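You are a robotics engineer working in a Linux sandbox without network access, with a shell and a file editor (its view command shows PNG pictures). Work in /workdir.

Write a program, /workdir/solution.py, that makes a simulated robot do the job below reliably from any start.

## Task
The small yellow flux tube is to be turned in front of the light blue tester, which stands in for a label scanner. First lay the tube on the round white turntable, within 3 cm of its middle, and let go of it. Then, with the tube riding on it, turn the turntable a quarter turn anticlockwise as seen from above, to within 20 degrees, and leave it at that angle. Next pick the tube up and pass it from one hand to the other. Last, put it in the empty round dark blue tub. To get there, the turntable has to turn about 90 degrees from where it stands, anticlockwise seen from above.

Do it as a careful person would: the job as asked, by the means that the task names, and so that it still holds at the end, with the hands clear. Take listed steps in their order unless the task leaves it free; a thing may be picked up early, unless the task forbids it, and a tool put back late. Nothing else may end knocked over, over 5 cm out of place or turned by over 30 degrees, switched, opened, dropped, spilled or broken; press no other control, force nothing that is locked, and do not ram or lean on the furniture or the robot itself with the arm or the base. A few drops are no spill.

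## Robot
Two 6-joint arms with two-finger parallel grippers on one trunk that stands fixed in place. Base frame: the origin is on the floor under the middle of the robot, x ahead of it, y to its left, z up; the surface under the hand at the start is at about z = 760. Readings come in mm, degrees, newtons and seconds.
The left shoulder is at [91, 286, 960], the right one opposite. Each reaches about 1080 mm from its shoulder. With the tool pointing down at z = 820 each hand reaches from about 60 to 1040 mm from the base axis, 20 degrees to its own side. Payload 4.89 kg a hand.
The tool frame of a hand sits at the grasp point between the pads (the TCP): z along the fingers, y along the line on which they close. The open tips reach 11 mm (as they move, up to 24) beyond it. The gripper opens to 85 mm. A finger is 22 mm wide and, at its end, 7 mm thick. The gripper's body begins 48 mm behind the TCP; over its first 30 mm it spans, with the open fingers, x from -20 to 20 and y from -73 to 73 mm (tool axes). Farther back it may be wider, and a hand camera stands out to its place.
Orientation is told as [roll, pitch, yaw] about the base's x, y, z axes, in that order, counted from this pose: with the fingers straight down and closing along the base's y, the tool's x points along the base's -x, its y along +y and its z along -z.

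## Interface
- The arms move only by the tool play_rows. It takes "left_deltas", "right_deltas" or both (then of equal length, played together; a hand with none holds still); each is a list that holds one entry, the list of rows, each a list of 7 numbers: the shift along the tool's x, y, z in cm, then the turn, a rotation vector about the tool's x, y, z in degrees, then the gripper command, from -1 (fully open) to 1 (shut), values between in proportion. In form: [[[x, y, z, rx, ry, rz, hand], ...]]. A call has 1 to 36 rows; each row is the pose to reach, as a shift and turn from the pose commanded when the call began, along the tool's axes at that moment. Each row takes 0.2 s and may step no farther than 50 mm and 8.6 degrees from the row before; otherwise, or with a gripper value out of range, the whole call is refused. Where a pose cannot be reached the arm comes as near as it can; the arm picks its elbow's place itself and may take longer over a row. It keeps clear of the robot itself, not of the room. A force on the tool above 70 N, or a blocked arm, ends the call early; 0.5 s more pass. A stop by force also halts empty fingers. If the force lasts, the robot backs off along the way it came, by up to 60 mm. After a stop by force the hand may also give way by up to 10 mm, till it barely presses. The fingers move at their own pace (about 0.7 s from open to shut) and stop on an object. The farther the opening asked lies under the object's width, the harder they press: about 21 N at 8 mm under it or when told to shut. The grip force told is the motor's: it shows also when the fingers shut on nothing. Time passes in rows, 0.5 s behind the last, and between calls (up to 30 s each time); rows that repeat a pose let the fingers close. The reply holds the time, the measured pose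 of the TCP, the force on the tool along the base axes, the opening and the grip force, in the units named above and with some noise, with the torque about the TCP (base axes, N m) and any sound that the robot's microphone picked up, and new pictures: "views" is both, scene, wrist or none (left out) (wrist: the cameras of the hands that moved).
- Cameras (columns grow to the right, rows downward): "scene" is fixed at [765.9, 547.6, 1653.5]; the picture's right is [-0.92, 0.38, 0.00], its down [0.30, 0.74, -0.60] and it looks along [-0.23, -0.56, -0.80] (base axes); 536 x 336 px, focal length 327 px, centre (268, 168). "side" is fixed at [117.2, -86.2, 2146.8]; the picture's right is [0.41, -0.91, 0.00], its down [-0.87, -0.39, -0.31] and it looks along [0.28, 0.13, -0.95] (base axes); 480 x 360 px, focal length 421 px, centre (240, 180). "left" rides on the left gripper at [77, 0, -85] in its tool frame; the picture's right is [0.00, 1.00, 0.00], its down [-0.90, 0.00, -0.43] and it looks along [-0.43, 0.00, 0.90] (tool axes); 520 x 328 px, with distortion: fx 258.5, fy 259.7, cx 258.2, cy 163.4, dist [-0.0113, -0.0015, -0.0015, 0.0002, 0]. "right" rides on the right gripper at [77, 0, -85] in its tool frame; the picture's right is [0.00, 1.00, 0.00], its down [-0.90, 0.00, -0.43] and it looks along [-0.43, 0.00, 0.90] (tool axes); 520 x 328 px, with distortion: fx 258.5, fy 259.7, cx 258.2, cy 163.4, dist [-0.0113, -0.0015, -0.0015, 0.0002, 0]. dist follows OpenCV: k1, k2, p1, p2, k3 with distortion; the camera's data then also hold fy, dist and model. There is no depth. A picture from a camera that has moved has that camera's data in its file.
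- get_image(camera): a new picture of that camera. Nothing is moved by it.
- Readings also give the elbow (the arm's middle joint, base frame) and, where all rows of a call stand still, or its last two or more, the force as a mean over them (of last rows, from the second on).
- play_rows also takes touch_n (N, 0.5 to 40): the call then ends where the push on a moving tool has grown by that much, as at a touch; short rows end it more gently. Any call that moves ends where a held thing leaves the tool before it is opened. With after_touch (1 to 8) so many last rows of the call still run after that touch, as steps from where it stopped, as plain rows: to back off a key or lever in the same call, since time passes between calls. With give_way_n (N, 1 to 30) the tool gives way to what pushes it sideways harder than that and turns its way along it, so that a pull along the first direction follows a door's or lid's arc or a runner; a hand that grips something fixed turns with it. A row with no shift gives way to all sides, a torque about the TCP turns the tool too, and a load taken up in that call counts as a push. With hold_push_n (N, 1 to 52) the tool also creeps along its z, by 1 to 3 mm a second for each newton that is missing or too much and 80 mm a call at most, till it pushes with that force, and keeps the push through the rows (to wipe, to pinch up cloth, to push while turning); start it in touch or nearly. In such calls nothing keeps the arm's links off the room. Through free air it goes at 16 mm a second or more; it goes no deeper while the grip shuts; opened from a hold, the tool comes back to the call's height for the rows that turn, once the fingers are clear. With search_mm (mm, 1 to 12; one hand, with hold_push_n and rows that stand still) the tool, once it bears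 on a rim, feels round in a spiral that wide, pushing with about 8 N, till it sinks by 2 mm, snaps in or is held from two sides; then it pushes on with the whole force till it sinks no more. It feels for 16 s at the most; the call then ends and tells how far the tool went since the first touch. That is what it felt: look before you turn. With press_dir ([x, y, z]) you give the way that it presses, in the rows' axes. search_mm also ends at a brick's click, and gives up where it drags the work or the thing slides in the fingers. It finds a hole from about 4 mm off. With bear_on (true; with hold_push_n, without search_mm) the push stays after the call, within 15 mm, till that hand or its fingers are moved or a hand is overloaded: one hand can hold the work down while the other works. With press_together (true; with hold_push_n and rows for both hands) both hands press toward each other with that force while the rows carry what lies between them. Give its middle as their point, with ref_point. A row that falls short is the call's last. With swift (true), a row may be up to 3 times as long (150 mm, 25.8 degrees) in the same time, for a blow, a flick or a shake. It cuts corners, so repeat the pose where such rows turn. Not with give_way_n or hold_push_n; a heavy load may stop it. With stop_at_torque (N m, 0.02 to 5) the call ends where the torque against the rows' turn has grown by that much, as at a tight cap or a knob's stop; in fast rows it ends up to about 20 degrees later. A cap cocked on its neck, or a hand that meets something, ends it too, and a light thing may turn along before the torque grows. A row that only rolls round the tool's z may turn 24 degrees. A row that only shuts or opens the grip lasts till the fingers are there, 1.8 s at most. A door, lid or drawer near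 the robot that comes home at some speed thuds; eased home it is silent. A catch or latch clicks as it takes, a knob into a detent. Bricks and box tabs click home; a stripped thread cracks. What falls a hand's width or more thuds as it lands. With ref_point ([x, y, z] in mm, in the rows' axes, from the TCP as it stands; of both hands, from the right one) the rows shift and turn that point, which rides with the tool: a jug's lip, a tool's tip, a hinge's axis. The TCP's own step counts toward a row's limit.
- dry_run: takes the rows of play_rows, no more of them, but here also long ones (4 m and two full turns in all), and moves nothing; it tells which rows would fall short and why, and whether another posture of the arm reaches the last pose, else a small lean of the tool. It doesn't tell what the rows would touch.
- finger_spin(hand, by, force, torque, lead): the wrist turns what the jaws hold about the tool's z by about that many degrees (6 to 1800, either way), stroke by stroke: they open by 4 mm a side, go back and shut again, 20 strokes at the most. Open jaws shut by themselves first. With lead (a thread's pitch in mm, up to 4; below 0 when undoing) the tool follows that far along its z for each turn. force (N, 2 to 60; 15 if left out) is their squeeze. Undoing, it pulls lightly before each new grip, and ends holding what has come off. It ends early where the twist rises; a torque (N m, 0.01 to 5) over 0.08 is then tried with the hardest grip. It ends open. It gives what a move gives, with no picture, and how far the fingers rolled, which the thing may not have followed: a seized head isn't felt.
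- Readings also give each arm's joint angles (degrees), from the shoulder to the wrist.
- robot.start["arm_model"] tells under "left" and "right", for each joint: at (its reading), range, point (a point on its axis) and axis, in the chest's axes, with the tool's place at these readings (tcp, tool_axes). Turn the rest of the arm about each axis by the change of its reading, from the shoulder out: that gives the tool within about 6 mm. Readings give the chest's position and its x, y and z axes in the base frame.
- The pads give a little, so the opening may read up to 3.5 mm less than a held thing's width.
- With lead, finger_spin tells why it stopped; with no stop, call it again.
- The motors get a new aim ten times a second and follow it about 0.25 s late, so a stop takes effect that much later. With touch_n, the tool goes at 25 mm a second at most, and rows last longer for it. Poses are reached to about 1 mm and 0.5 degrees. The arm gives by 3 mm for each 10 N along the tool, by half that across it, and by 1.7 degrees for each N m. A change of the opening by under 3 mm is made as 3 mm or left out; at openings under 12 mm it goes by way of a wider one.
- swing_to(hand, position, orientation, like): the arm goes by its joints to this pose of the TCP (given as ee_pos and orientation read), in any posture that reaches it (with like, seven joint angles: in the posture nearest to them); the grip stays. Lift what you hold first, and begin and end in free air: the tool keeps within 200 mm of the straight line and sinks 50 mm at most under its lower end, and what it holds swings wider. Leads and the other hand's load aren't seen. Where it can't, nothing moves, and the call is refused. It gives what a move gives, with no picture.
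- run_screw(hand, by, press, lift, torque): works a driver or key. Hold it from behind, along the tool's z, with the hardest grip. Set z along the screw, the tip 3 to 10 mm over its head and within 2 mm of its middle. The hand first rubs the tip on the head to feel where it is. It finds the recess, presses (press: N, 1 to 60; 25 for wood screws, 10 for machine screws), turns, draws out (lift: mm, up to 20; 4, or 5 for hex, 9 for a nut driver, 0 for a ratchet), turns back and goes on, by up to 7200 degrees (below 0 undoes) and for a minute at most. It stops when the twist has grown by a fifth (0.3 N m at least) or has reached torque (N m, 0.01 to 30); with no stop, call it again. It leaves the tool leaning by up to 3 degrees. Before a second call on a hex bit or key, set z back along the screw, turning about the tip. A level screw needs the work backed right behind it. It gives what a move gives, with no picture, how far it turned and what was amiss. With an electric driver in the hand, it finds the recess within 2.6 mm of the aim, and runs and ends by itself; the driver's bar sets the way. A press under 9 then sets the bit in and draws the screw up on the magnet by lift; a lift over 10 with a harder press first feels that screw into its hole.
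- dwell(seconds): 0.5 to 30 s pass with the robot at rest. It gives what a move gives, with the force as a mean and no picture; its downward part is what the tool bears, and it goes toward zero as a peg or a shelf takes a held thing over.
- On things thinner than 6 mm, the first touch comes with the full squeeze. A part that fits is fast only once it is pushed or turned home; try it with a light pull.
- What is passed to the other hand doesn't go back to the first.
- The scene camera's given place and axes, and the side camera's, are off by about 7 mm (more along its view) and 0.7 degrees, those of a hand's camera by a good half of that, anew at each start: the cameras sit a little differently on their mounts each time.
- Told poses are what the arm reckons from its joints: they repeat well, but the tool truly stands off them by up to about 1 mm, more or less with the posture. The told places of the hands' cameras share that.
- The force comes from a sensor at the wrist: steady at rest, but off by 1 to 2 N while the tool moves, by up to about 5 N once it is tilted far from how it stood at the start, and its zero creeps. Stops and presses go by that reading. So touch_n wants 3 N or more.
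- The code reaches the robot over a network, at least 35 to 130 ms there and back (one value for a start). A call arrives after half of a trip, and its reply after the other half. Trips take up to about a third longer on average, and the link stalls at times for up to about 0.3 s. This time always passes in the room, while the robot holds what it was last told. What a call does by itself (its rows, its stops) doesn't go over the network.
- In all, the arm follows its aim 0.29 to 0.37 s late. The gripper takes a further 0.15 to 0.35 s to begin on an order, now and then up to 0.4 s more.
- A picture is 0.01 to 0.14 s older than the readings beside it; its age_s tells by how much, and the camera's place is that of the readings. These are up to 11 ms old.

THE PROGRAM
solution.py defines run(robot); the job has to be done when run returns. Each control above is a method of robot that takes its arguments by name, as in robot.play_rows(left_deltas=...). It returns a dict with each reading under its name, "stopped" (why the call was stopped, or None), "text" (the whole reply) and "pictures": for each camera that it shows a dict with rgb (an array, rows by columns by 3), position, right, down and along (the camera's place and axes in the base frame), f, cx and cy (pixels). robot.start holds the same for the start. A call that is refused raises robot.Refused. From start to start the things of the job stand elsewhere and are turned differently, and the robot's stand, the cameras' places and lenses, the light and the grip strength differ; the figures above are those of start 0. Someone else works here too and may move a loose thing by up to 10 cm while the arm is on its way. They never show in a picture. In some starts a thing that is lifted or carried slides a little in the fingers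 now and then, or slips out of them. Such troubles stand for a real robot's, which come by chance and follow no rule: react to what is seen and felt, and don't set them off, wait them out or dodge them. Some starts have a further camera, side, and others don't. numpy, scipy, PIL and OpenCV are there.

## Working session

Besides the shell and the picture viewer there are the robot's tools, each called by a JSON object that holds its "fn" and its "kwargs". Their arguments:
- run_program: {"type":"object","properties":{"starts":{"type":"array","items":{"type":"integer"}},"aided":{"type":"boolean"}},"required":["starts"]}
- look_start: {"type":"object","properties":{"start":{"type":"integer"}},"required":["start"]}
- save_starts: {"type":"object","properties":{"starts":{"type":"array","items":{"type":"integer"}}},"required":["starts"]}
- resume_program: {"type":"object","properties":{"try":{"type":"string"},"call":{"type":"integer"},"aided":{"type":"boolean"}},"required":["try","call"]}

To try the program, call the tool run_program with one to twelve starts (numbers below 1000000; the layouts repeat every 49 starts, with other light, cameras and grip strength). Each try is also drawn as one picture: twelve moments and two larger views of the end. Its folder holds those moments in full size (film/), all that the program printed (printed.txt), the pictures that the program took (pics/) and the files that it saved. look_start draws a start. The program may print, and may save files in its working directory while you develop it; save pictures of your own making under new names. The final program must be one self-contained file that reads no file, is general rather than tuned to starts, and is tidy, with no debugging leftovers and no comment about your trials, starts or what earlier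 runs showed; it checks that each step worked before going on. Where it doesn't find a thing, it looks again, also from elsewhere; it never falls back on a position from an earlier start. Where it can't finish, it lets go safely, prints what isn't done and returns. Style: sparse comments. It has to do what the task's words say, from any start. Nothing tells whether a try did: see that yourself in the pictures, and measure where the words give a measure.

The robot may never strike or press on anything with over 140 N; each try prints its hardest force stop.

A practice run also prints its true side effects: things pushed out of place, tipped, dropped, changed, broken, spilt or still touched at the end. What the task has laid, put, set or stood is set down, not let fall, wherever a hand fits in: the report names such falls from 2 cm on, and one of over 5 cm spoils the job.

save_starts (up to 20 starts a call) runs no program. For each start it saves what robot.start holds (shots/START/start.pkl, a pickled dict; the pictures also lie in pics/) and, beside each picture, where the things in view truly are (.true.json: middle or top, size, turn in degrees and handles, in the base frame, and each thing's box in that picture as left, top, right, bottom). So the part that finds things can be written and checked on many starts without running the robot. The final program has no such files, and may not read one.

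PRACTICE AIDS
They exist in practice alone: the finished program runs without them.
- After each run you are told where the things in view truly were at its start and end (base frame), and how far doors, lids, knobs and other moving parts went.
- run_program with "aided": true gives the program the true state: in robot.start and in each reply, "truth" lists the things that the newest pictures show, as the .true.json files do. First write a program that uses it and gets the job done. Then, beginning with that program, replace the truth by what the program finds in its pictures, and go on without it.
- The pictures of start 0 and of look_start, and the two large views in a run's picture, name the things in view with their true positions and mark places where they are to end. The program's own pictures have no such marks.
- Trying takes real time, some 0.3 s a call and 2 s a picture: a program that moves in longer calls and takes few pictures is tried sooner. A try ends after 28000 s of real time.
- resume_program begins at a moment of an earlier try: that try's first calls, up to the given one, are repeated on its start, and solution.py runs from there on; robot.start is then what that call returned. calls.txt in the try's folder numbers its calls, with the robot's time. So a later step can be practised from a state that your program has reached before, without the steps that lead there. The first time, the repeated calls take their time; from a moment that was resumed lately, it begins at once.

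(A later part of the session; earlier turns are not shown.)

```bash
cd /workdir && ls -la . src dev && cat src/a_head.py && cat src/b_vision.py
```

```text
.:
total 36
drwxr-xr-x  8 agent agent 4096 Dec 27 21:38 .
drwxr-xr-x 22 root  root  4096 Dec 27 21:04 ..
drwxr-xr-x  2 agent agent 4096 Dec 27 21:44 dev
drwxr-xr-x  2 agent agent 4096 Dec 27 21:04 pics
drwxr-xr-x 14 agent agent 4096 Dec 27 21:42 runs
drwxr-xr-x 51 agent agent 4096 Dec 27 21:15 shots
-rw-r--r--  1 agent agent 3545 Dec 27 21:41 solution.py
drwxr-xr-x  2 agent agent 4096 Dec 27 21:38 src
drwxr-xr-x  3 agent agent 4096 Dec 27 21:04 start0

dev:
total 10112
drwxr-xr-x 2 agent agent    4096 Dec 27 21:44 .
drwxr-xr-x 8 agent agent    4096 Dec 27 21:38 ..
-rw-r--r-- 1 agent agent     942 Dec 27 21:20 cam.py
-rw-r--r-- 1 agent agent     620 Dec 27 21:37 data.py
-rw-r--r-- 1 agent agent    1259 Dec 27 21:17 e1.py
-rw-r--r-- 1 agent agent    1704 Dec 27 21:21 e2.py
-rw-r--r-- 1 agent agent    3076 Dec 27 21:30 e3.py
-rw-r--r-- 1 agent agent     879 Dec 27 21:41 e4.py
-rw-r--r-- 1 agent agent    1247 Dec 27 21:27 kin.py
-rw-r--r-- 1 agent agent    2666 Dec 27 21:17 lib.py
-rw-r--r-- 1 agent agent 3425381 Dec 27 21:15 m1.png
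-rw-r--r-- 1 agent agent 2753506 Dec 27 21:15 m2.png
-rw-r--r-- 1 agent agent 2997690 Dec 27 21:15 m3.png
-rw-r--r-- 1 agent agent     571 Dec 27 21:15 mont.py
-rw-r--r-- 1 agent agent     854 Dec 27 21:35 rel.py
-rw-r--r-- 1 agent agent     973 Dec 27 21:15 summ.py
-rw-r--r-- 1 agent agent    2220 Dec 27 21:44 t_dims.py
-rw-r--r-- 1 agent agent     857 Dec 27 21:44 t_ov.py
-rw-r--r-- 1 agent agent     791 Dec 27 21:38 t_tube.py
-rw-r--r-- 1 agent agent 1099428 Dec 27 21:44 v.png
-rw-r--r-- 1 agent agent     518 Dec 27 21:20 vl.py

src:
total 20
drwxr-xr-x 2 agent agent 4096 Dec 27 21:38 .
drwxr-xr-x 8 agent agent 4096 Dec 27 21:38 ..
-rw-r--r-- 1 agent agent 1550 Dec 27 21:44 a_head.py
-rw-r--r-- 1 agent agent 8080 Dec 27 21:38 b_vision.py
"""Lay the flux tube on the turntable, turn it a quarter, pass the tube on and put it in the tub."""
import cv2
import numpy as np
from scipy.ndimage import map_coordinates
from scipy.optimize import least_squares
from scipy.spatial.transform import Rotation

# Lengths are in mm, angles in degrees, places in the base frame.
BENCH_Z = 760.0
PLATE_R, PLATE_THICK, STAND_R = 100.0, 22.0, 80.0
TUB_R, TUB_WALL, TUB_HEIGHT, TUB_FLOOR = 49.5, 2.5, 85.0, 3.0
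UP = np.array([0.0, 0.0, 1.0])


class Unfinished(Exception):
    pass


def rot(axis, angle):
    return Rotation.from_euler(axis, angle, degrees=True).as_matrix()


def turned_by(vector):
    return Rotation.from_rotvec(vector, degrees=True).as_matrix()


def heading(angle):
    return np.array([np.cos(np.radians(angle)), np.sin(np.radians(angle)), 0.0])


def bearing(vector):
    return float(np.degrees(np.arctan2(vector[1], vector[0])))


def wrap(angle):
    return (angle + 180.0) % 360.0 - 180.0


def flat_distance(a, b):
    return np.linalg.norm((np.asarray(a) - b)[..., :2], axis=-1)


def loft(sections):
    a = np.radians(np.arange(0, 360, 22.5))
    return np.vstack([np.c_[np.full(len(a), x), w * np.cos(a), z + h * np.sin(a)] for x, z, w, h in sections])


# The tube's frame: x toward the cap, y across its width. Sections: x, z, half width, half height.
BODY = loft([(-33.0, -6.0, 10.7, 0.7), (-22.0, -2.5, 10.4, 4.5), (12.0, 0.0, 8.3, 7.0), (17.0, 0.0, 4.5, 4.5)])
CAP = loft([(17.0, 0.0, 6.6, 6.6), (33.0, 0.0, 5.7, 5.7)])
TUBE = np.vstack([BODY, CAP])
TUBE_HALF = 7.0


class View:
    """A picture with its camera; mount is a correction of the camera's told place and axes."""

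    def __init__(self, picture, mount=np.zeros(6)):
        self.picture = picture
        self.rgb = cv2.GaussianBlur(np.asarray(picture["rgb"], np.float32), (0, 0), 0.6)
        self.f = picture["f"]
        self.matrix = np.array([[self.f, 0, picture["cx"]], [0, picture.get("fy", self.f), picture["cy"]], [0, 0, 1]])
        self.dist = np.array(picture.get("dist", np.zeros(5)), float)
        self.set_mount(mount)

    def set_mount(self, mount):
        axes = np.array([self.picture[k] for k in ("right", "down", "along")], float)
        self.eye = np.array(self.picture["position"], float) + mount[:3] @ axes
        self.axes = turned_by(mount[3:]) @ axes

    def pixels(self, points):
        local = (np.atleast_2d(points) - self.eye) @ self.axes.T
        return cv2.projectPoints(local, np.zeros(3), np.zeros(3), self.matrix, self.dist)[0][:, 0]

    def on_level(self, pixels, z):
        plain = cv2.undistortPoints(np.array(pixels, float).reshape(-1, 1, 2), self.matrix, self.dist)[:, 0]
        rays = np.c_[plain, np.ones(len(plain))] @ self.axes
        return self.eye + rays * ((z - self.eye[2]) / np.minimum(rays[:, 2:], -0.05))

    def shows(self, pixels):
        return np.all((pixels > 1) & (pixels < np.array(self.rgb.shape[1::-1]) - 2), axis=-1)

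    def yellow(self):
        r, g, b = cv2.split(self.rgb)
        chroma = np.minimum(r, g) - b
        return (chroma > 0.25 * np.maximum(r, g) + 3) & (np.abs(r - g) < 0.42 * chroma + 2)

    def blue(self):
        r, g, b = cv2.split(cv2.GaussianBlur(self.rgb, (0, 0), 0.8))
        return (b - np.maximum(g, 0.9 * r) > 0.24 * b + 1.5) & (g - r < 0.6 * (b - r))

    def edges(self, mask, pixels, normals, reach):
        """Where the region of the mask ends along each normal, and whether it does end there."""
        t = np.arange(-reach - 2.5, reach + 2.6, 0.5)
        line = pixels[:, None] + normals[:, None] * t[:, None]
        at = [line[..., 1], line[..., 0]]
        colour = np.stack([map_coordinates(c, at, order=1, mode="nearest") for c in cv2.split(self.rgb)], -1)
        inside = map_coordinates(mask.astype(np.float32), at, order=1, mode="nearest")
        step = np.linalg.norm(colour[:, 6:-4] - colour[:, 4:-6], axis=-1)
        gate = (inside[:, 1:-9] > 0.5) & (inside[:, 10:] < 0.5) & self.shows(line[:, 5:-5])
        score = step * gate * np.exp(-0.5 * (t[5:-5] / reach) ** 2)
        best = score.argmax(1)
        return line[np.arange(len(line)), best + 5], score.max(1) > 1.5


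def blobs(mask, least):
    count, labels, stats, _ = cv2.connectedComponentsWithStats(mask.astype(np.uint8))
    for i in range(1, count):
        if stats[i, cv2.CC_STAT_AREA] >= least:
            yield labels == i


def points_of(mask):
    return np.argwhere(mask)[:, ::-1].astype(float)


def border_of(mask):
    contours = cv2.findContours(mask.astype(np.uint8), cv2.RETR_EXTERNAL, cv2.CHAIN_APPROX_NONE)[0]
    return np.vstack(contours)[:, 0].astype(float)


class Pose:
    def __init__(self, place, axes):
        self.place, self.axes = np.array(place, float), axes

    def __mul__(self, other):
        return Pose(self.place + self.axes @ other.place, self.axes @ other.axes)

    def inverse(self):
        return Pose(-self.axes.T @ self.place, self.axes.T)

    def moved(self, shift):
        return Pose(self.place + shift, self.axes)

    def points(self, local):
        return self.place + np.asarray(local, float) @ self.axes.T

    def direction(self):
        return bearing(self.axes[:, 0])


def tube_masks(view, pose):
    """Body and cap pixels; before a dark ground, burnt-out pixels count as either."""
    pixels = view.pixels(pose.points(TUBE))
    low, high = pixels.min(0), pixels.max(0)
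    margin = 0.3 * (high - low).max() + 3
    low, high = np.maximum(low - margin, 0).astype(int), np.maximum(high + margin, 1).astype(int)
    around = view.rgb[low[1]:high[1], low[0]:high[0]].reshape(-1, 3)
    ground = np.median(around, axis=0) if len(around) else np.zeros(3)
    r, g, b = cv2.split(view.rgb)
    burnt = (np.minimum(r, g) > 215) & (ground.min() < 140)
    redness = max(0.1, (ground[0] - ground[1]) / (ground[0] + 10) + 0.08)
    return view.yellow() | burnt, ((r - g > redness * (r + 10)) & (b < g + 0.4 * (r - g))) | burnt


def outline(view, pose, part, other):
    """Points of a part's outline that the other part leaves free, with their pixels and outward normals."""
    pixels = view.pixels(pose.points(part))
    corner = cv2.convexHull(pixels.astype(np.float32), returnPoints=False)[:, 0]
    corner = np.r_[corner, corner[0]]
    sides = np.diff(pixels[corner], axis=0)
    run = np.r_[0, np.cumsum(np.linalg.norm(sides, axis=1))]
    at = np.linspace(0, run[-1], len(part), endpoint=False)
    local = np.stack([np.interp(at, run, part[corner, k]) for k in range(3)], 1)
    side = sides[np.searchsorted(run, at, side="right") - 1]
    normals = np.c_[side[:, 1], -side[:, 0]] / np.linalg.norm(side, axis=1, keepdims=True)
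    pixels = view.pixels(pose.points(local))
    hull = cv2.convexHull(view.pixels(pose.points(other)).astype(np.float32))
    free = np.array([cv2.pointPolygonTest(hull, tuple(p), True) < -2 for p in pixels])
    return local[free], pixels[free], normals[free]


def fit_tube(views, guess, leeway):
    """Fit the tube's shape to its edges. leeway: how far it may be off the guess, along and about its own axes.

    Returns the pose and the shares of the body's and the cap's outline that were seen where they belong."""
    def pose_of(d):
        return guess * Pose(d[:3], turned_by(d[3:]))

    def misses(d):
        pose = pose_of(d)
        return [((v.pixels(pose.points(x)) - at) * n).sum(1) * found for v, x, at, n, found in marks]

    masks = [tube_masks(v, guess) for v in views]
    d = np.zeros(6)
    for reach in (7.0, 4.0, 2.0, 1.5):
        marks = []
        for view, pair in zip(views, masks):
            scale = view.f / np.linalg.norm(guess.place - view.eye)
            for mask, part, other in zip(pair, (BODY, CAP), (CAP, BODY)):
                local, pixels, normals = outline(view, pose_of(d), part, other)
                if len(local):
                    at, found = view.edges(mask, pixels, normals, max(2, round(reach * scale)))
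                    marks.append((view, local, at, normals, found))
                else:
                    marks.append((view, part[:1], np.zeros((1, 2)), np.zeros((1, 2)), np.zeros(1, bool)))
        soft = reach / 2.5

        def residuals(d):
            miss = np.concatenate(misses(d)) / soft
            return np.r_[0.5 * np.sign(miss) * np.sqrt(np.log1p(miss ** 2)), d / leeway]

        d = least_squares(residuals, d, method="lm", diff_step=None, max_nfev=60).x
    hits = [m[4] & (np.abs(e) < 1.3) for m, e in zip(marks, misses(d))]
    return pose_of(d), np.concatenate(hits[0::2]).mean(), np.concatenate(hits[1::2]).mean()


def tube_guesses(view, z):
    """Yellow patches that would have about the size of the tube's body if they lay at this height."""
    for blob in blobs(view.yellow(), 10):
        points = view.on_level(points_of(blob), z)
        middle = points.mean(0)
        spread, axes = np.linalg.eigh(np.cov(points[:, :2].T))
        width, length = np.sqrt(12 * np.maximum(spread, 0))
        if 25 < length < 80 and 5 < width < 42:
            yield middle, bearing(axes[:, 1]), np.hypot(np.log(length / 48), 0.5 * np.log(width / 20))


def lying_tubes(view, z, z_leeway=4.0):
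    """Tubes that lie with their middle at about this height, as (pose, score), the best first."""
    found = []
    for middle, angle, _ in sorted(tube_guesses(view, z), key=lambda g: g[2])[:3]:
        for direction in (angle, angle + 180):
            guess = Pose(middle + 10 * heading(direction), rot("z", direction))
            pose, body, cap = fit_tube([view], guess, np.array([10, 10, z_leeway, 8, 2, 15]))
            found.append((pose, body + 0.5 * cap))
    return sorted(found, key=lambda f: -f[1])
```

```bash
cd /workdir && cat dev/lib.py && cat dev/e3.py && cat dev/data.py && cat dev/vl.py && cat dev/mont.py && cat dev/rel.py
```

```text
import numpy as np, cv2, pickle
from scipy.spatial.transform import Rotation as Rot
R0=np.diag([-1.,1.,-1.])
def Rz(a): return Rot.from_euler('z',a,degrees=True).as_matrix()
def Ry(a): return Rot.from_euler('y',a,degrees=True).as_matrix()
def Rx(a): return Rot.from_euler('x',a,degrees=True).as_matrix()
def down(yaw,tilt=0): return Rz(yaw)@Ry(tilt)@R0
def gcmd(mm): return float(np.clip(1-2*mm/85.,-1,1))
class Bot:
    def __init__(s,robot):
        s.r=robot; s.s=robot.start; s.g={'left':-1.,'right':-1.}; s.log=[]
    def pose(s,h):
        return np.array(s.s[h+'_ee_pos'],float), Rot.from_euler('xyz',s.s[h+'_orientation'],degrees=True).as_matrix()@R0
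    def path(s,h,wps,step=30,rstep=7.5):
        p0,A=s.pose(h); p,R=p0,A; rows=[]
        for q,Q in wps:
            q=np.array(q,float); rv=Rot.from_matrix(R.T@Q).as_rotvec()
            n=int(max(1,np.ceil(np.linalg.norm(q-p)/step),np.ceil(np.degrees(np.linalg.norm(rv))/rstep)))
            for i in range(1,n+1):
                rows.append((p+(q-p)*i/n,R@Rot.from_rotvec(rv*i/n).as_matrix()))
            p,R=q,Q
        return rows
    def play(s,h,poses,**kw):
        while poses:
            p0,A=s.pose(h)
            rows=[[*map(float,A.T@(p-p0)/10),*map(float,Rot.from_matrix(A.T@R).as_rotvec(degrees=True)),s.g[h]] for p,R in poses[:36]]
            poses=poses[36:]
            s.s=s.r.play_rows(**{h+'_deltas':[rows]},**kw)
            if s.s['stopped']: break
        return s.s
    def go(s,h,p,R=None,step=30,hold=1,**kw):
        if R is None: R=s.pose(h)[1]
        rows=s.path(h,[(p,R)],step)
        s.play(h,rows+rows[-1:]*hold,**kw)
        s.show(h,'go',p)
    def grip(s,h,mm,**kw):
        s.g[h]=gcmd(mm); s.play(h,[s.pose(h)]*2,**kw); s.show(h,'grip',mm)
    def show(s,h,*a):
        d=s.s; print(round(d['time'],1),h,*[np.round(x,1) if not isinstance(x,str) else x for x in a],'->',d[h+'_ee_pos'],d[h+'_orientation'],'F',d[h+'_contact_force'],'op',d[h+'_opening'],d[h+'_grip_force'],d['stopped'] or '')
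    def pic(s,c,tag=''):
        r=s.r.get_image(camera=c); p=r['pictures'][c]
        s.log.append(dict(tag=tag,cam=c,pic=p,truth=r.get('truth'),state={k:v for k,v in s.s.items() if k not in('pictures','truth','text')}))
        s.truth=r.get('truth'); s.last=r
        return p
    def thing(s,n):
        t=s.truth if hasattr(s,'truth') else s.r.start['truth']
        if isinstance(t,dict): t=t['things']
        return next((x for x in t if x['name']==n),None)
    def save(s): pickle.dump(s.log,open('log.pkl','wb'))
def look_at(target,yaw,tilt,dist):
    R=down(yaw,tilt); ax=R@np.array([-.43,0,.903])
    return np.array(target)-ax*dist-R@np.array([77,0,-85.]),R
def run(robot):
    b=Bot(robot)
    import io,contextlib
    buf=io.StringIO()
    try:
        with contextlib.redirect_stdout(buf): job(b)
    except Exception as e: print(repr(e))
    open('out.txt','w').write(buf.getvalue()); b.save()
def job(b):
    L,Rr='left','right'
    def tube(h=L,tag=''):
        b.pic(h,tag); t=b.thing('yellow flux tube'); p,R=b.pose(h)
        print('   tube',tag,t and (t['centre'],t['yaw'],t['tilt'],t['foot_top_z'],'rel',(R.T@(t['centre']-p)).round(1)), 'tt', (b.thing('turntable') or {}).get('now'),(b.thing('turntable') or {}).get('centre'),'tub',(b.thing('dark blue tub') or {}).get('centre')); return t
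    t=b.thing('yellow flux tube'); c=np.array(t['centre']); tt=np.array(b.thing('turntable plate')['top']); tub=np.array(b.thing('dark blue tub')['centre'])
    b.go(Rr,[480,-230,1100],down(0))
    b.g[L]=gcmd(40)
    b.go(L,c+[0,0,220],down(-45))
    for k in range(3):
        t=tube(); c=np.array(t['centre']); u=Rz(t['yaw'])[:,0]; R=down(t['yaw'])
        b.go(L,c+[0,0,220],R); b.go(L,c+[0,0,55],R); t=tube()
        if np.linalg.norm(c-t['centre'])<3: break
        b.go(L,c+[0,0,220],R)
    b.go(L,[c[0],c[1],785],R,step=10); b.grip(L,0); tube()
    b.go(L,[c[0],c[1],975],R); tube()
    R=down(-5)
    b.go(L,tt+[0,0,60],R); tube(); b.go(L,tt+[0,0,36],R)
    b.go(L,tt+[0,0,15],R,step=3,touch_n=3,hold=0)
    b.grip(L,40); tube()
    b.go(L,tt+[0,0,70],R); tube()
    b.g[L]=1
    r=65; a0=85; e=np.array([4,-4,0])
    pos=lambda a,z: tt+e+[r*np.cos(np.radians(a)),r*np.sin(np.radians(a)),z]
    b.go(L,pos(a0,70),down(a0-180))
    b.go(L,pos(a0,32),down(a0-180))
    b.go(L,pos(a0,15),down(a0-180),step=3,touch_n=3,hold=0)
    z=b.pose(L)[0][2]-tt[2]
    rows=[(pos(a,z),down(a-180)) for a in np.linspace(a0,a0+90,28)]
    b.play(L,rows[:1]*3+rows+rows[-1:]*2,hold_push_n=7); b.show(L,'arc'); print(b.s[L+'_moment'])
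    b.go(L,b.pose(L)[0]+[0,0,50]); b.g[L]=gcmd(40)
    b.go(L,tt+[0,0,100],down(-95)); t=tube(tag='turned')
    c=np.array(t['centre']); u=Rz(t['yaw'])[:,0]; R=down(t['yaw']-180); p=c+u*15
    b.go(L,[p[0],p[1],965],R); b.go(L,[p[0],p[1],937],R,step=10); b.grip(L,0); tube(tag='pick2')
    H=np.array([tt[0],tt[1],1000.]); Y=-95
    b.go(L,H,down(Y)); tube(tag='up')
    hd=Rz(Y)[:,0]; beta=33
    Q=down(Y,90-beta); g=H+[0,0,-18]+hd*(15+19); tcp=g-Q[:,2]*15
    b.g[Rr]=gcmd(42)
    b.go(Rr,tcp-Q[:,2]*150,Q); tube(Rr,'far')
    b.go(Rr,tcp-Q[:,2]*45,Q); tube(Rr,'near')
    b.go(Rr,tcp,Q,step=6,touch_n=5); tube(Rr,'at'); b.pic('scene'); tube(L,'at'); print(b.s['text'].split('\n')[-2:])
    b.grip(Rr,0); b.show(L); tube(Rr,'both')
    b.grip(L,45); tube(Rr,'passed')
    b.go(L,H-hd*50+[0,0,30],down(Y)); b.go(L,H-hd*200+[-80,0,80],down(Y)); tube(Rr,'away')
    b.go(Rr,tub+[0,0,160],down(0)); tube(Rr,'over'); tub=np.array(b.thing('dark blue tub')['centre'])
    b.go(Rr,tub+[3,0,60],down(0)); tube(Rr,'over')
    b.go(Rr,tub+[3,0,0],down(0),step=4,touch_n=3,hold=0); tube(Rr,'down')
    b.grip(Rr,28); tube(Rr,'open')
    b.go(Rr,tub+[3,0,200],down(0)); b.go(Rr,tub+[60,0,200],down(0));tube(Rr,'end')
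import sys;sys.path.insert(0,'dev')
import pickle,glob,json,numpy as np
def starts():
    for s in sorted(int(x.split('/')[1]) for x in glob.glob('shots/*')):
        d=pickle.load(open(f'shots/{s}/start.pkl','rb')); th={}
        for f in glob.glob(f'shots/{s}/pics/*.true.json'):
            for t in json.load(open(f))['things']: th[t['name']]=t
        yield s,d,th
def logs(pat):
    for r in sorted(glob.glob(pat)):
        try: log=pickle.load(open(r+'/log.pkl','rb'))
        except Exception: continue
        for i,e in enumerate(log):
            yield r[5:],i,e,{t['name']:t for t in (e.get('truth') or [])}
import pickle,sys,numpy as np,cv2
log=pickle.load(open(sys.argv[1]+'/log.pkl','rb'))
idx=[int(a) for a in sys.argv[2:]] or range(len(log))
ims=[]
for i in idx:
    im=log[i]['pic']['rgb'][:,:,::-1].copy(); cv2.putText(im,f"{i} {log[i]['tag']}",(5,20),0,0.6,(0,255,255),2); ims.append(im)
H=max(i.shape[0] for i in ims);W=max(i.shape[1] for i in ims);n=3
out=np.zeros((H*((len(ims)+n-1)//n),W*n,3),np.uint8)
for k,i in enumerate(ims): out[k//n*H:k//n*H+i.shape[0],k%n*W:k%n*W+i.shape[1]]=i
cv2.imwrite('dev/v.png',out)
import pickle,sys,numpy as np,cv2
cam=sys.argv[1]; ss=[int(a) for a in sys.argv[3:]]
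ims=[]
for s in ss:
    d=pickle.load(open(f'shots/{s}/start.pkl','rb'))
    im=d['pictures'][cam]['rgb'][:,:,::-1].copy() if cam in d['pictures'] else np.zeros((360,480,3),np.uint8)
    cv2.putText(im,str(s),(5,20),0,0.7,(0,255,255),2)
    ims.append(im)
H=max(i.shape[0] for i in ims);W=max(i.shape[1] for i in ims)
n=3
out=np.zeros((H*((len(ims)+n-1)//n),W*n,3),np.uint8)
for k,i in enumerate(ims): out[k//n*H:k//n*H+i.shape[0],k%n*W:k%n*W+i.shape[1]]=i
cv2.imwrite(sys.argv[2],out)
import pickle,sys,numpy as np,glob
sys.path.insert(0,'dev')
from lib import *
for d in sys.argv[1:]:
    log=pickle.load(open(d+'/log.pkl','rb')); out=[]; last=None
    for e in log:
        h=e['cam']
        if h=='scene': continue
        t=next((x for x in e['truth'] if x['name']=='yellow flux tube'),None)
        if not t: continue
        st=e['state']; p=np.array(st[h+'_ee_pos']); R=Rot.from_euler('xyz',st[h+'_orientation'],degrees=True).as_matrix()@R0
        if 5<st[h+'_opening']<25 and st[h+'_grip_force']>5: out.append(f"{h[0]}{(R.T@(t['centre']-p)).round().astype(int).tolist()}t{t['tilt']}o{st[h+'_opening']:.0f}")
        elif t['centre'][2]<800 and (last is None or np.abs(np.array(last)-t['centre']).max()>3): out.append(f"lie{t['centre']}y{t['yaw']}t{t['tilt']}"); last=t['centre']
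    print(d[-7:],' '.join(out).replace(', ',','))
```

View /workdir/start0/pics/000_scene.png

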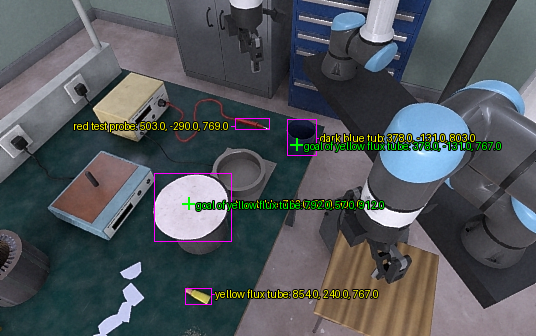

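```bash
cd /workdir && ls runs runs/005* && cat dev/kin.py dev/cam.py dev/t_tube.py && cat shots/3/pics/*scene*.true.json && python3 - <<'E'
import pickle
for r in ['runs/004_start1']:
    import glob
for r in sorted(glob.glob('runs/*')):
    try:
        log=pickle.load(open(r+'/log.pkl','rb')); print(r,[(i,e['cam'][0],e['tag']) for i,e in enumerate(log)])
    except Exception as e: print(r,e)
E
```

```text
runs:
004_start1
005_start4
006_start3
007_start10
007_start12
007_start13
007_start2
007_start5
007_start6
007_start7
007_start9
008_start5

runs/005_start4:
calls.txt
film
film.png
log.pkl
pics
printed.txt
solution.py
import sys;sys.path.insert(0,'dev')
from lib import *
from scipy.optimize import least_squares
AM=pickle.load(open('shots/0/start.pkl','rb'))['arm_model']
J=[0,1,3,4,5,6]
def fk(h,q):
    m=AM[h]; R=np.eye(3); t=np.array([0,0,960.]); pts=[]
    for j,a in zip(J,q):
        p=np.array(m['point'][j]); pts.append(R@p+t)
        Q=Rot.from_rotvec(np.array(m['axis'][j])*np.radians(a-m['at'][j])).as_matrix()
        t=t+R@(p-Q@p); R=R@Q
    return R@np.array(m['tcp'])+t, R@np.array(m['tool_axes']).T, pts
def ik(h,p,R,q0=None):
    if q0 is None: q0=np.array(AM[h]['at'])[J]
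    def f(q):
        a,A,_=fk(h,q); return np.r_[a-p,300*Rot.from_matrix(A.T@R).as_rotvec()]
    r=least_squares(f,q0); return r.x,np.abs(r.fun).max()
def follow(h,poses):
    q=None
    for p,R in poses: q,e=ik(h,np.array(p,float),R,q)
    return q,e
if __name__=='__main__':
  for tt in ([721,127],[827,92],[757,163],[792,57]):
    for yaw in (-70,-90,-110):
        H=np.array([*tt,1010.])
        ql,el=follow('left',[(H,down(yaw*k/4)) for k in range(5)])
        qr,er=follow('right',[(H+Rz(yaw)@[50,0,0],down(yaw*k/6,50*k/6)) for k in range(7)])
        print(tt,yaw,ql.round(),round(el,1),qr.round(),round(er,1),[p.round().tolist() for p in fk('right',qr)[2][3:]])
import numpy as np,cv2
def Kd(p): return np.array([[p['f'],0,p['cx']],[0,p.get('fy',p['f']),p['cy']],[0,0,1.]]),np.array(p.get('dist',np.zeros(5)),float)
def axes(p): return np.array([p['right'],p['down'],p['along']],float)
def proj(p,X):
    K,d=Kd(p); c=(np.atleast_2d(X)-p['position'])@axes(p).T
    return cv2.projectPoints(c.reshape(-1,1,3),np.zeros(3),np.zeros(3),K,d)[0].reshape(-1,2)
def rays(p,uv):
    K,d=Kd(p); n=cv2.undistortPoints(np.array(uv,float).reshape(-1,1,2),K,d).reshape(-1,2)
    return np.c_[n,np.ones(len(n))]@axes(p)
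def plane(p,uv,z):
    r=rays(p,uv); return p['position']+r*((z-p['position'][2])/r[:,2])[:,None]
def ortho(p,c,u,v,half,res):
    a=np.arange(-half[0],half[0],res); b=np.arange(-half[1],half[1],res)
    A,B=np.meshgrid(a,b); X=np.array(c)+A.reshape(-1,1)*u+B.reshape(-1,1)*v
    uv=proj(p,X).astype(np.float32).reshape(*A.shape,2)
    return cv2.remap(p['rgb'],uv[...,0],uv[...,1],cv2.INTER_CUBIC)
import sys;sys.path.insert(0,'dev')
from data import *
exec(open('src/a_head.py').read()+open('src/b_vision.py').read())
import time,collections
tiles=[]
for r,i,e,th in logs('runs/00[4-7]*'):
    t=th.get('yellow flux tube'); h=e['cam']
    if not t or h=='scene' or e['state'][h+'_grip_force']>5 or t['centre'][2]>930 or e['tag'] in('open','tt side'): continue
    if r.startswith('005') and i>0 and i<15: continue
    v=View(e['pic']); t0=time.time(); f=lying_tubes(v,t['centre'][2]); dt=time.time()-t0
    if not f: print(r,i,e['tag'],'none'); continue
    p,sc=f[0]; T=Pose(t['centre'],rot('z',t['yaw']))
    print(r[4:],i,e['tag'],'d',round(np.linalg.norm(v.eye-p.place)),(T.inverse()*p).place.round(1),round(wrap(p.direction()-t['yaw']),1),[round(x[1],2) for x in f[:3]],round(dt,2))
{"time_s": 0.0, "things": [{"name": "yellow flux tube", "centre": [729.0, 360.0, 767.0], "size": [66.0, 22.0, 14.0], "yaw": -45.0, "tilt": 0, "foot_top_z": [760.0, 774.0], "box": [234, 293, 258, 305]}, {"name": "turntable plate", "top": [721.0, 127.0, 912.0], "size": [136.0, 136.0], "yaw": -135.0}, {"name": "turntable", "centre": [721.0, 127.0, 906.0], "handles": [[651.0, 198.0, 906.0]], "moves": "turns", "axis": [0.0, 0.0, 1.0], "pivot": [721.0, 127.0, 890.0], "now": 0.0, "shut_open": [0.0, 360.0], "box": [168, 181, 239, 244]}, {"name": "dark blue tub", "centre": [352.0, -96.0, 803.0], "size": [100.0, 98.0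, 85.0], "yaw": 141.0, "tilt": 0, "foot_top_z": [760.0, 845.0], "box": [257, 120, 283, 153]}, {"name": "unwound stator core", "centre": [721.0, 127.0, 825.0], "size": [157.0, 157.0, 130.0], "yaw": -135.0, "tilt": 0, "foot_top_z": [760.0, 890.0], "box": [188, 224, 236, 256]}, {"name": "earth lead", "centre": [729.0, -182.0, 766.0], "corners": [[818.0, -305.0, 790.0], [614.0, -76.0, 772.0], [614.0, -76.0, 772.0], [818.0, -305.0, 790.0]], "top_z": 790.0, "box": [138, 154, 212, 176]}, {"name": "red test probe", "centre": [432.0, -219.0, 769.0], "size": [140.0, 19.0, 19.0], "yaw": 135.0, "tilt": 4, "foot_top_z": [757.0, 781.0], "box": [222, 129, 254, 136]}, {"name": "coil tester test key", "centre": [836.0, -83.0, 796.0], "handles": [[834.0, -82.0, 796.0]], "moves": "slides", "axis": [0.71, -0.71, 0.0], "now": -0.0, "shut_open": [0.0, 2.0]}, {"name": "coil tester power key", "centre": [869.0, -49.0, 796.0], "handles": [[868.0, -48.0, 796.0]], "moves": "slides", "axis": [0.71, -0.71, 0.0], "now": -0.0, "shut_open": [0.0, 2.0]}]}runs/004_start1 [(0, 'l', ''), (1, 'l', 'top'), (2, 'l', 'top'), (3, 'l', 'top'), (4, 'l', 'side'), (5, 'l', 'tt side'), (6, 'l', 'tt top'), (7, 'r', 'tub'), (8, 'r', 'tub'), (9, 'r', 'closed'), (10, 's', ''), (11, 'r', 'tub'), (12, 'r', 'tub'), (13, 's', '')]
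runs/005_start4 [(0, 'l', ''), (1, 'l', ''), (2, 'l', ''), (3, 'l', ''), (4, 'l', ''), (5, 'l', ''), (6, 'l', ''), (7, 'l', ''), (8, 'l', ''), (9, 'l', ''), (10, 'l', ''), (11, 'l', ''), (12, 'l', ''), (13, 'l', ''), (14, 'l', ''), (15, 'l', ''), (16, 'l', ''), (17, 'l', ''), (18, 'l', ''), (19, 'l', ''), (20, 'l', '')]
runs/006_start3 [(0, 'l', ''), (1, 'l', ''), (2, 'l', ''), (3, 'l', ''), (4, 'l', ''), (5, 'l', ''), (6, 'l', ''), (7, 'l', 'turned'), (8, 'l', 'pick2'), (9, 'l', 'up'), (10, 'r', 'far'), (11, 'r', 'near'), (12, 'r', 'at'), (13, 's', ''), (14, 'l', 'at'), (15, 'r', 'both'), (16, 'r', 'passed'), (17, 'r', 'away'), (18, 'r', 'over'), (19, 'r', 'over'), (20, 'r', 'down'), (21, 'r', 'open'), (22, 'r', 'end')]
runs/007_start10 [(0, 'l', ''), (1, 'l', ''), (2, 'l', ''), (3, 'l', ''), (4, 'l', ''), (5, 'l', ''), (6, 'l', ''), (7, 'l', 'turned'), (8, 'l', 'pick2'), (9, 'l', 'up'), (10, 'r', 'far'), (11, 'r', 'near'), (12, 'r', 'at'), (13, 's', ''), (14, 'l', 'at'), (15, 'r', 'both'), (16, 'r', 'passed'), (17, 'r', 'away'), (18, 'r', 'over'), (19, 'r', 'over'), (20, 'r', 'down'), (21, 'r', 'open'), (22, 'r', 'end')]
runs/007_start12 [(0, 'l', ''), (1, 'l', ''), (2, 'l', ''), (3, 'l', ''), (4, 'l', ''), (5, 'l', ''), (6, 'l', ''), (7, 'l', 'turned'), (8, 'l', 'pick2'), (9, 'l', 'up'), (10, 'r', 'far'), (11, 'r', 'near'), (12, 'r', 'at'), (13, 's', ''), (14, 'l', 'at'), (15, 'r', 'both'), (16, 'r', 'passed'), (17, 'r', 'away'), (18, 'r', 'over'), (19, 'r', 'over'), (20, 'r', 'down'), (21, 'r', 'open'), (22, 'r', 'end')]
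runs/007_start13 [(0, 'l', ''), (1, 'l', ''), (2, 'l', ''), (3, 'l', ''), (4, 'l', ''), (5, 'l', ''), (6, 'l', ''), (7, 'l', 'turned'), (8, 'l', 'pick2'), (9, 'l', 'up'), (10, 'r', 'far'), (11, 'r', 'near'), (12, 'r', 'at'), (13, 's', ''), (14, 'l', 'at'), (15, 'r', 'both'), (16, 'r', 'passed'), (17, 'r', 'away'), (18, 'r', 'over'), (19, 'r', 'over'), (20, 'r', 'down'), (21, 'r', 'open'), (22, 'r', 'end')]
runs/007_start2 [(0, 'l', ''), (1, 'l', ''), (2, 'l', ''), (3, 'l', ''), (4, 'l', ''), (5, 'l', ''), (6, 'l', ''), (7, 'l', 'turned'), (8, 'l', 'pick2'), (9, 'l', 'up'), (10, 'r', 'far'), (11, 'r', 'near'), (12, 'r', 'at'), (13, 's', ''), (14, 'l', 'at'), (15, 'r', 'both'), (16, 'r', 'passed'), (17, 'r', 'away'), (18, 'r', 'over'), (19, 'r', 'over'), (20, 'r', 'down'), (21, 'r', 'open'), (22, 'r', 'end')]
runs/007_start5 [(0, 'l', ''), (1, 'l', ''), (2, 'l', ''), (3, 'l', ''), (4, 'l', ''), (5, 'l', ''), (6, 'l', ''), (7, 'l', 'turned'), (8, 'l', 'pick2'), (9, 'l', 'up'), (10, 'r', 'far'), (11, 'r', 'near'), (12, 'r', 'at'), (13, 's', ''), (14, 'l', 'at'), (15, 'r', 'both'), (16, 'r', 'passed'), (17, 'r', 'away'), (18, 'r', 'over'), (19, 'r', 'over'), (20, 'r', 'down'), (21, 'r', 'open'), (22, 'r', 'end')]
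runs/007_start6 [(0, 'l', ''), (1, 'l', ''), (2, 'l', ''), (3, 'l', ''), (4, 'l', ''), (5, 'l', ''), (6, 'l', ''), (7, 'l', ''), (8, 'l', ''), (9, 'l', 'turned'), (10, 'l', 'pick2'), (11, 'l', 'up'), (12, 'r', 'far'), (13, 'r', 'near'), (14, 'r', 'at'), (15, 's', ''), (16, 'l', 'at'), (17, 'r', 'both'), (18, 'r', 'passed'), (19, 'r', 'away'), (20, 'r', 'over'), (21, 'r', 'over'), (22, 'r', 'down'), (23, 'r', 'open'), (24, 'r', 'end')]
runs/007_start7 [(0, 'l', ''), (1, 'l', ''), (2, 'l', ''), (3, 'l', ''), (4, 'l', ''), (5, 'l', ''), (6, 'l', ''), (7, 'l', 'turned'), (8, 'l', 'pick2'), (9, 'l', 'up'), (10, 'r', 'far'), (11, 'r', 'near'), (12, 'r', 'at'), (13, 's', ''), (14, 'l', 'at'), (15, 'r', 'both'), (16, 'r', 'passed'), (17, 'r', 'away'), (18, 'r', 'over'), (19, 'r', 'over'), (20, 'r', 'down'), (21, 'r', 'open'), (22, 'r', 'end')]
runs/007_start9 [(0, 'l', ''), (1, 'l', ''), (2, 'l', ''), (3, 'l', ''), (4, 'l', ''), (5, 'l', ''), (6, 'l', ''), (7, 'l', ''), (8, 'l', ''), (9, 'l', 'turned'), (10, 'l', 'pick2'), (11, 'l', 'up'), (12, 'r', 'far'), (13, 'r', 'near'), (14, 'r', 'at'), (15, 's', ''), (16, 'l', 'at'), (17, 'r', 'both'), (18, 'r', 'passed'), (19, 'r', 'away'), (20, 'r', 'over'), (21, 'r', 'over'), (22, 'r', 'down'), (23, 'r', 'open'), (24, 'r', 'end')]
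runs/008_start5 [(0, 'l', '-90 20'), (1, 'l', '-90 -20'), (2, 'l', '-90 -42'), (3, 'l', '-45 20'), (4, 'l', '-45 -20'), (5, 'l', '-45 -42'), (6, 'l', '0 20'), (7, 'l', '0 -20'), (8, 'l', '0 -42'), (9, 'l', '45 20'), (10, 'l', '45 -20'), (11, 'l', '45 -42'), (12, 'l', '90 20'), (13, 'l', '90 -20'), (14, 'l', '90 -42')]
```

```bash
cd /workdir && python3 dev/vl.py runs/007_start7 0 1 2 3 4 5 6 7 8 9 10 11 && cp dev/v.png dev/v1.png && python3 dev/vl.py runs/007_start7 12 13 14 15 16 17 18 19 20 21 22
```

```text
(no output)
```

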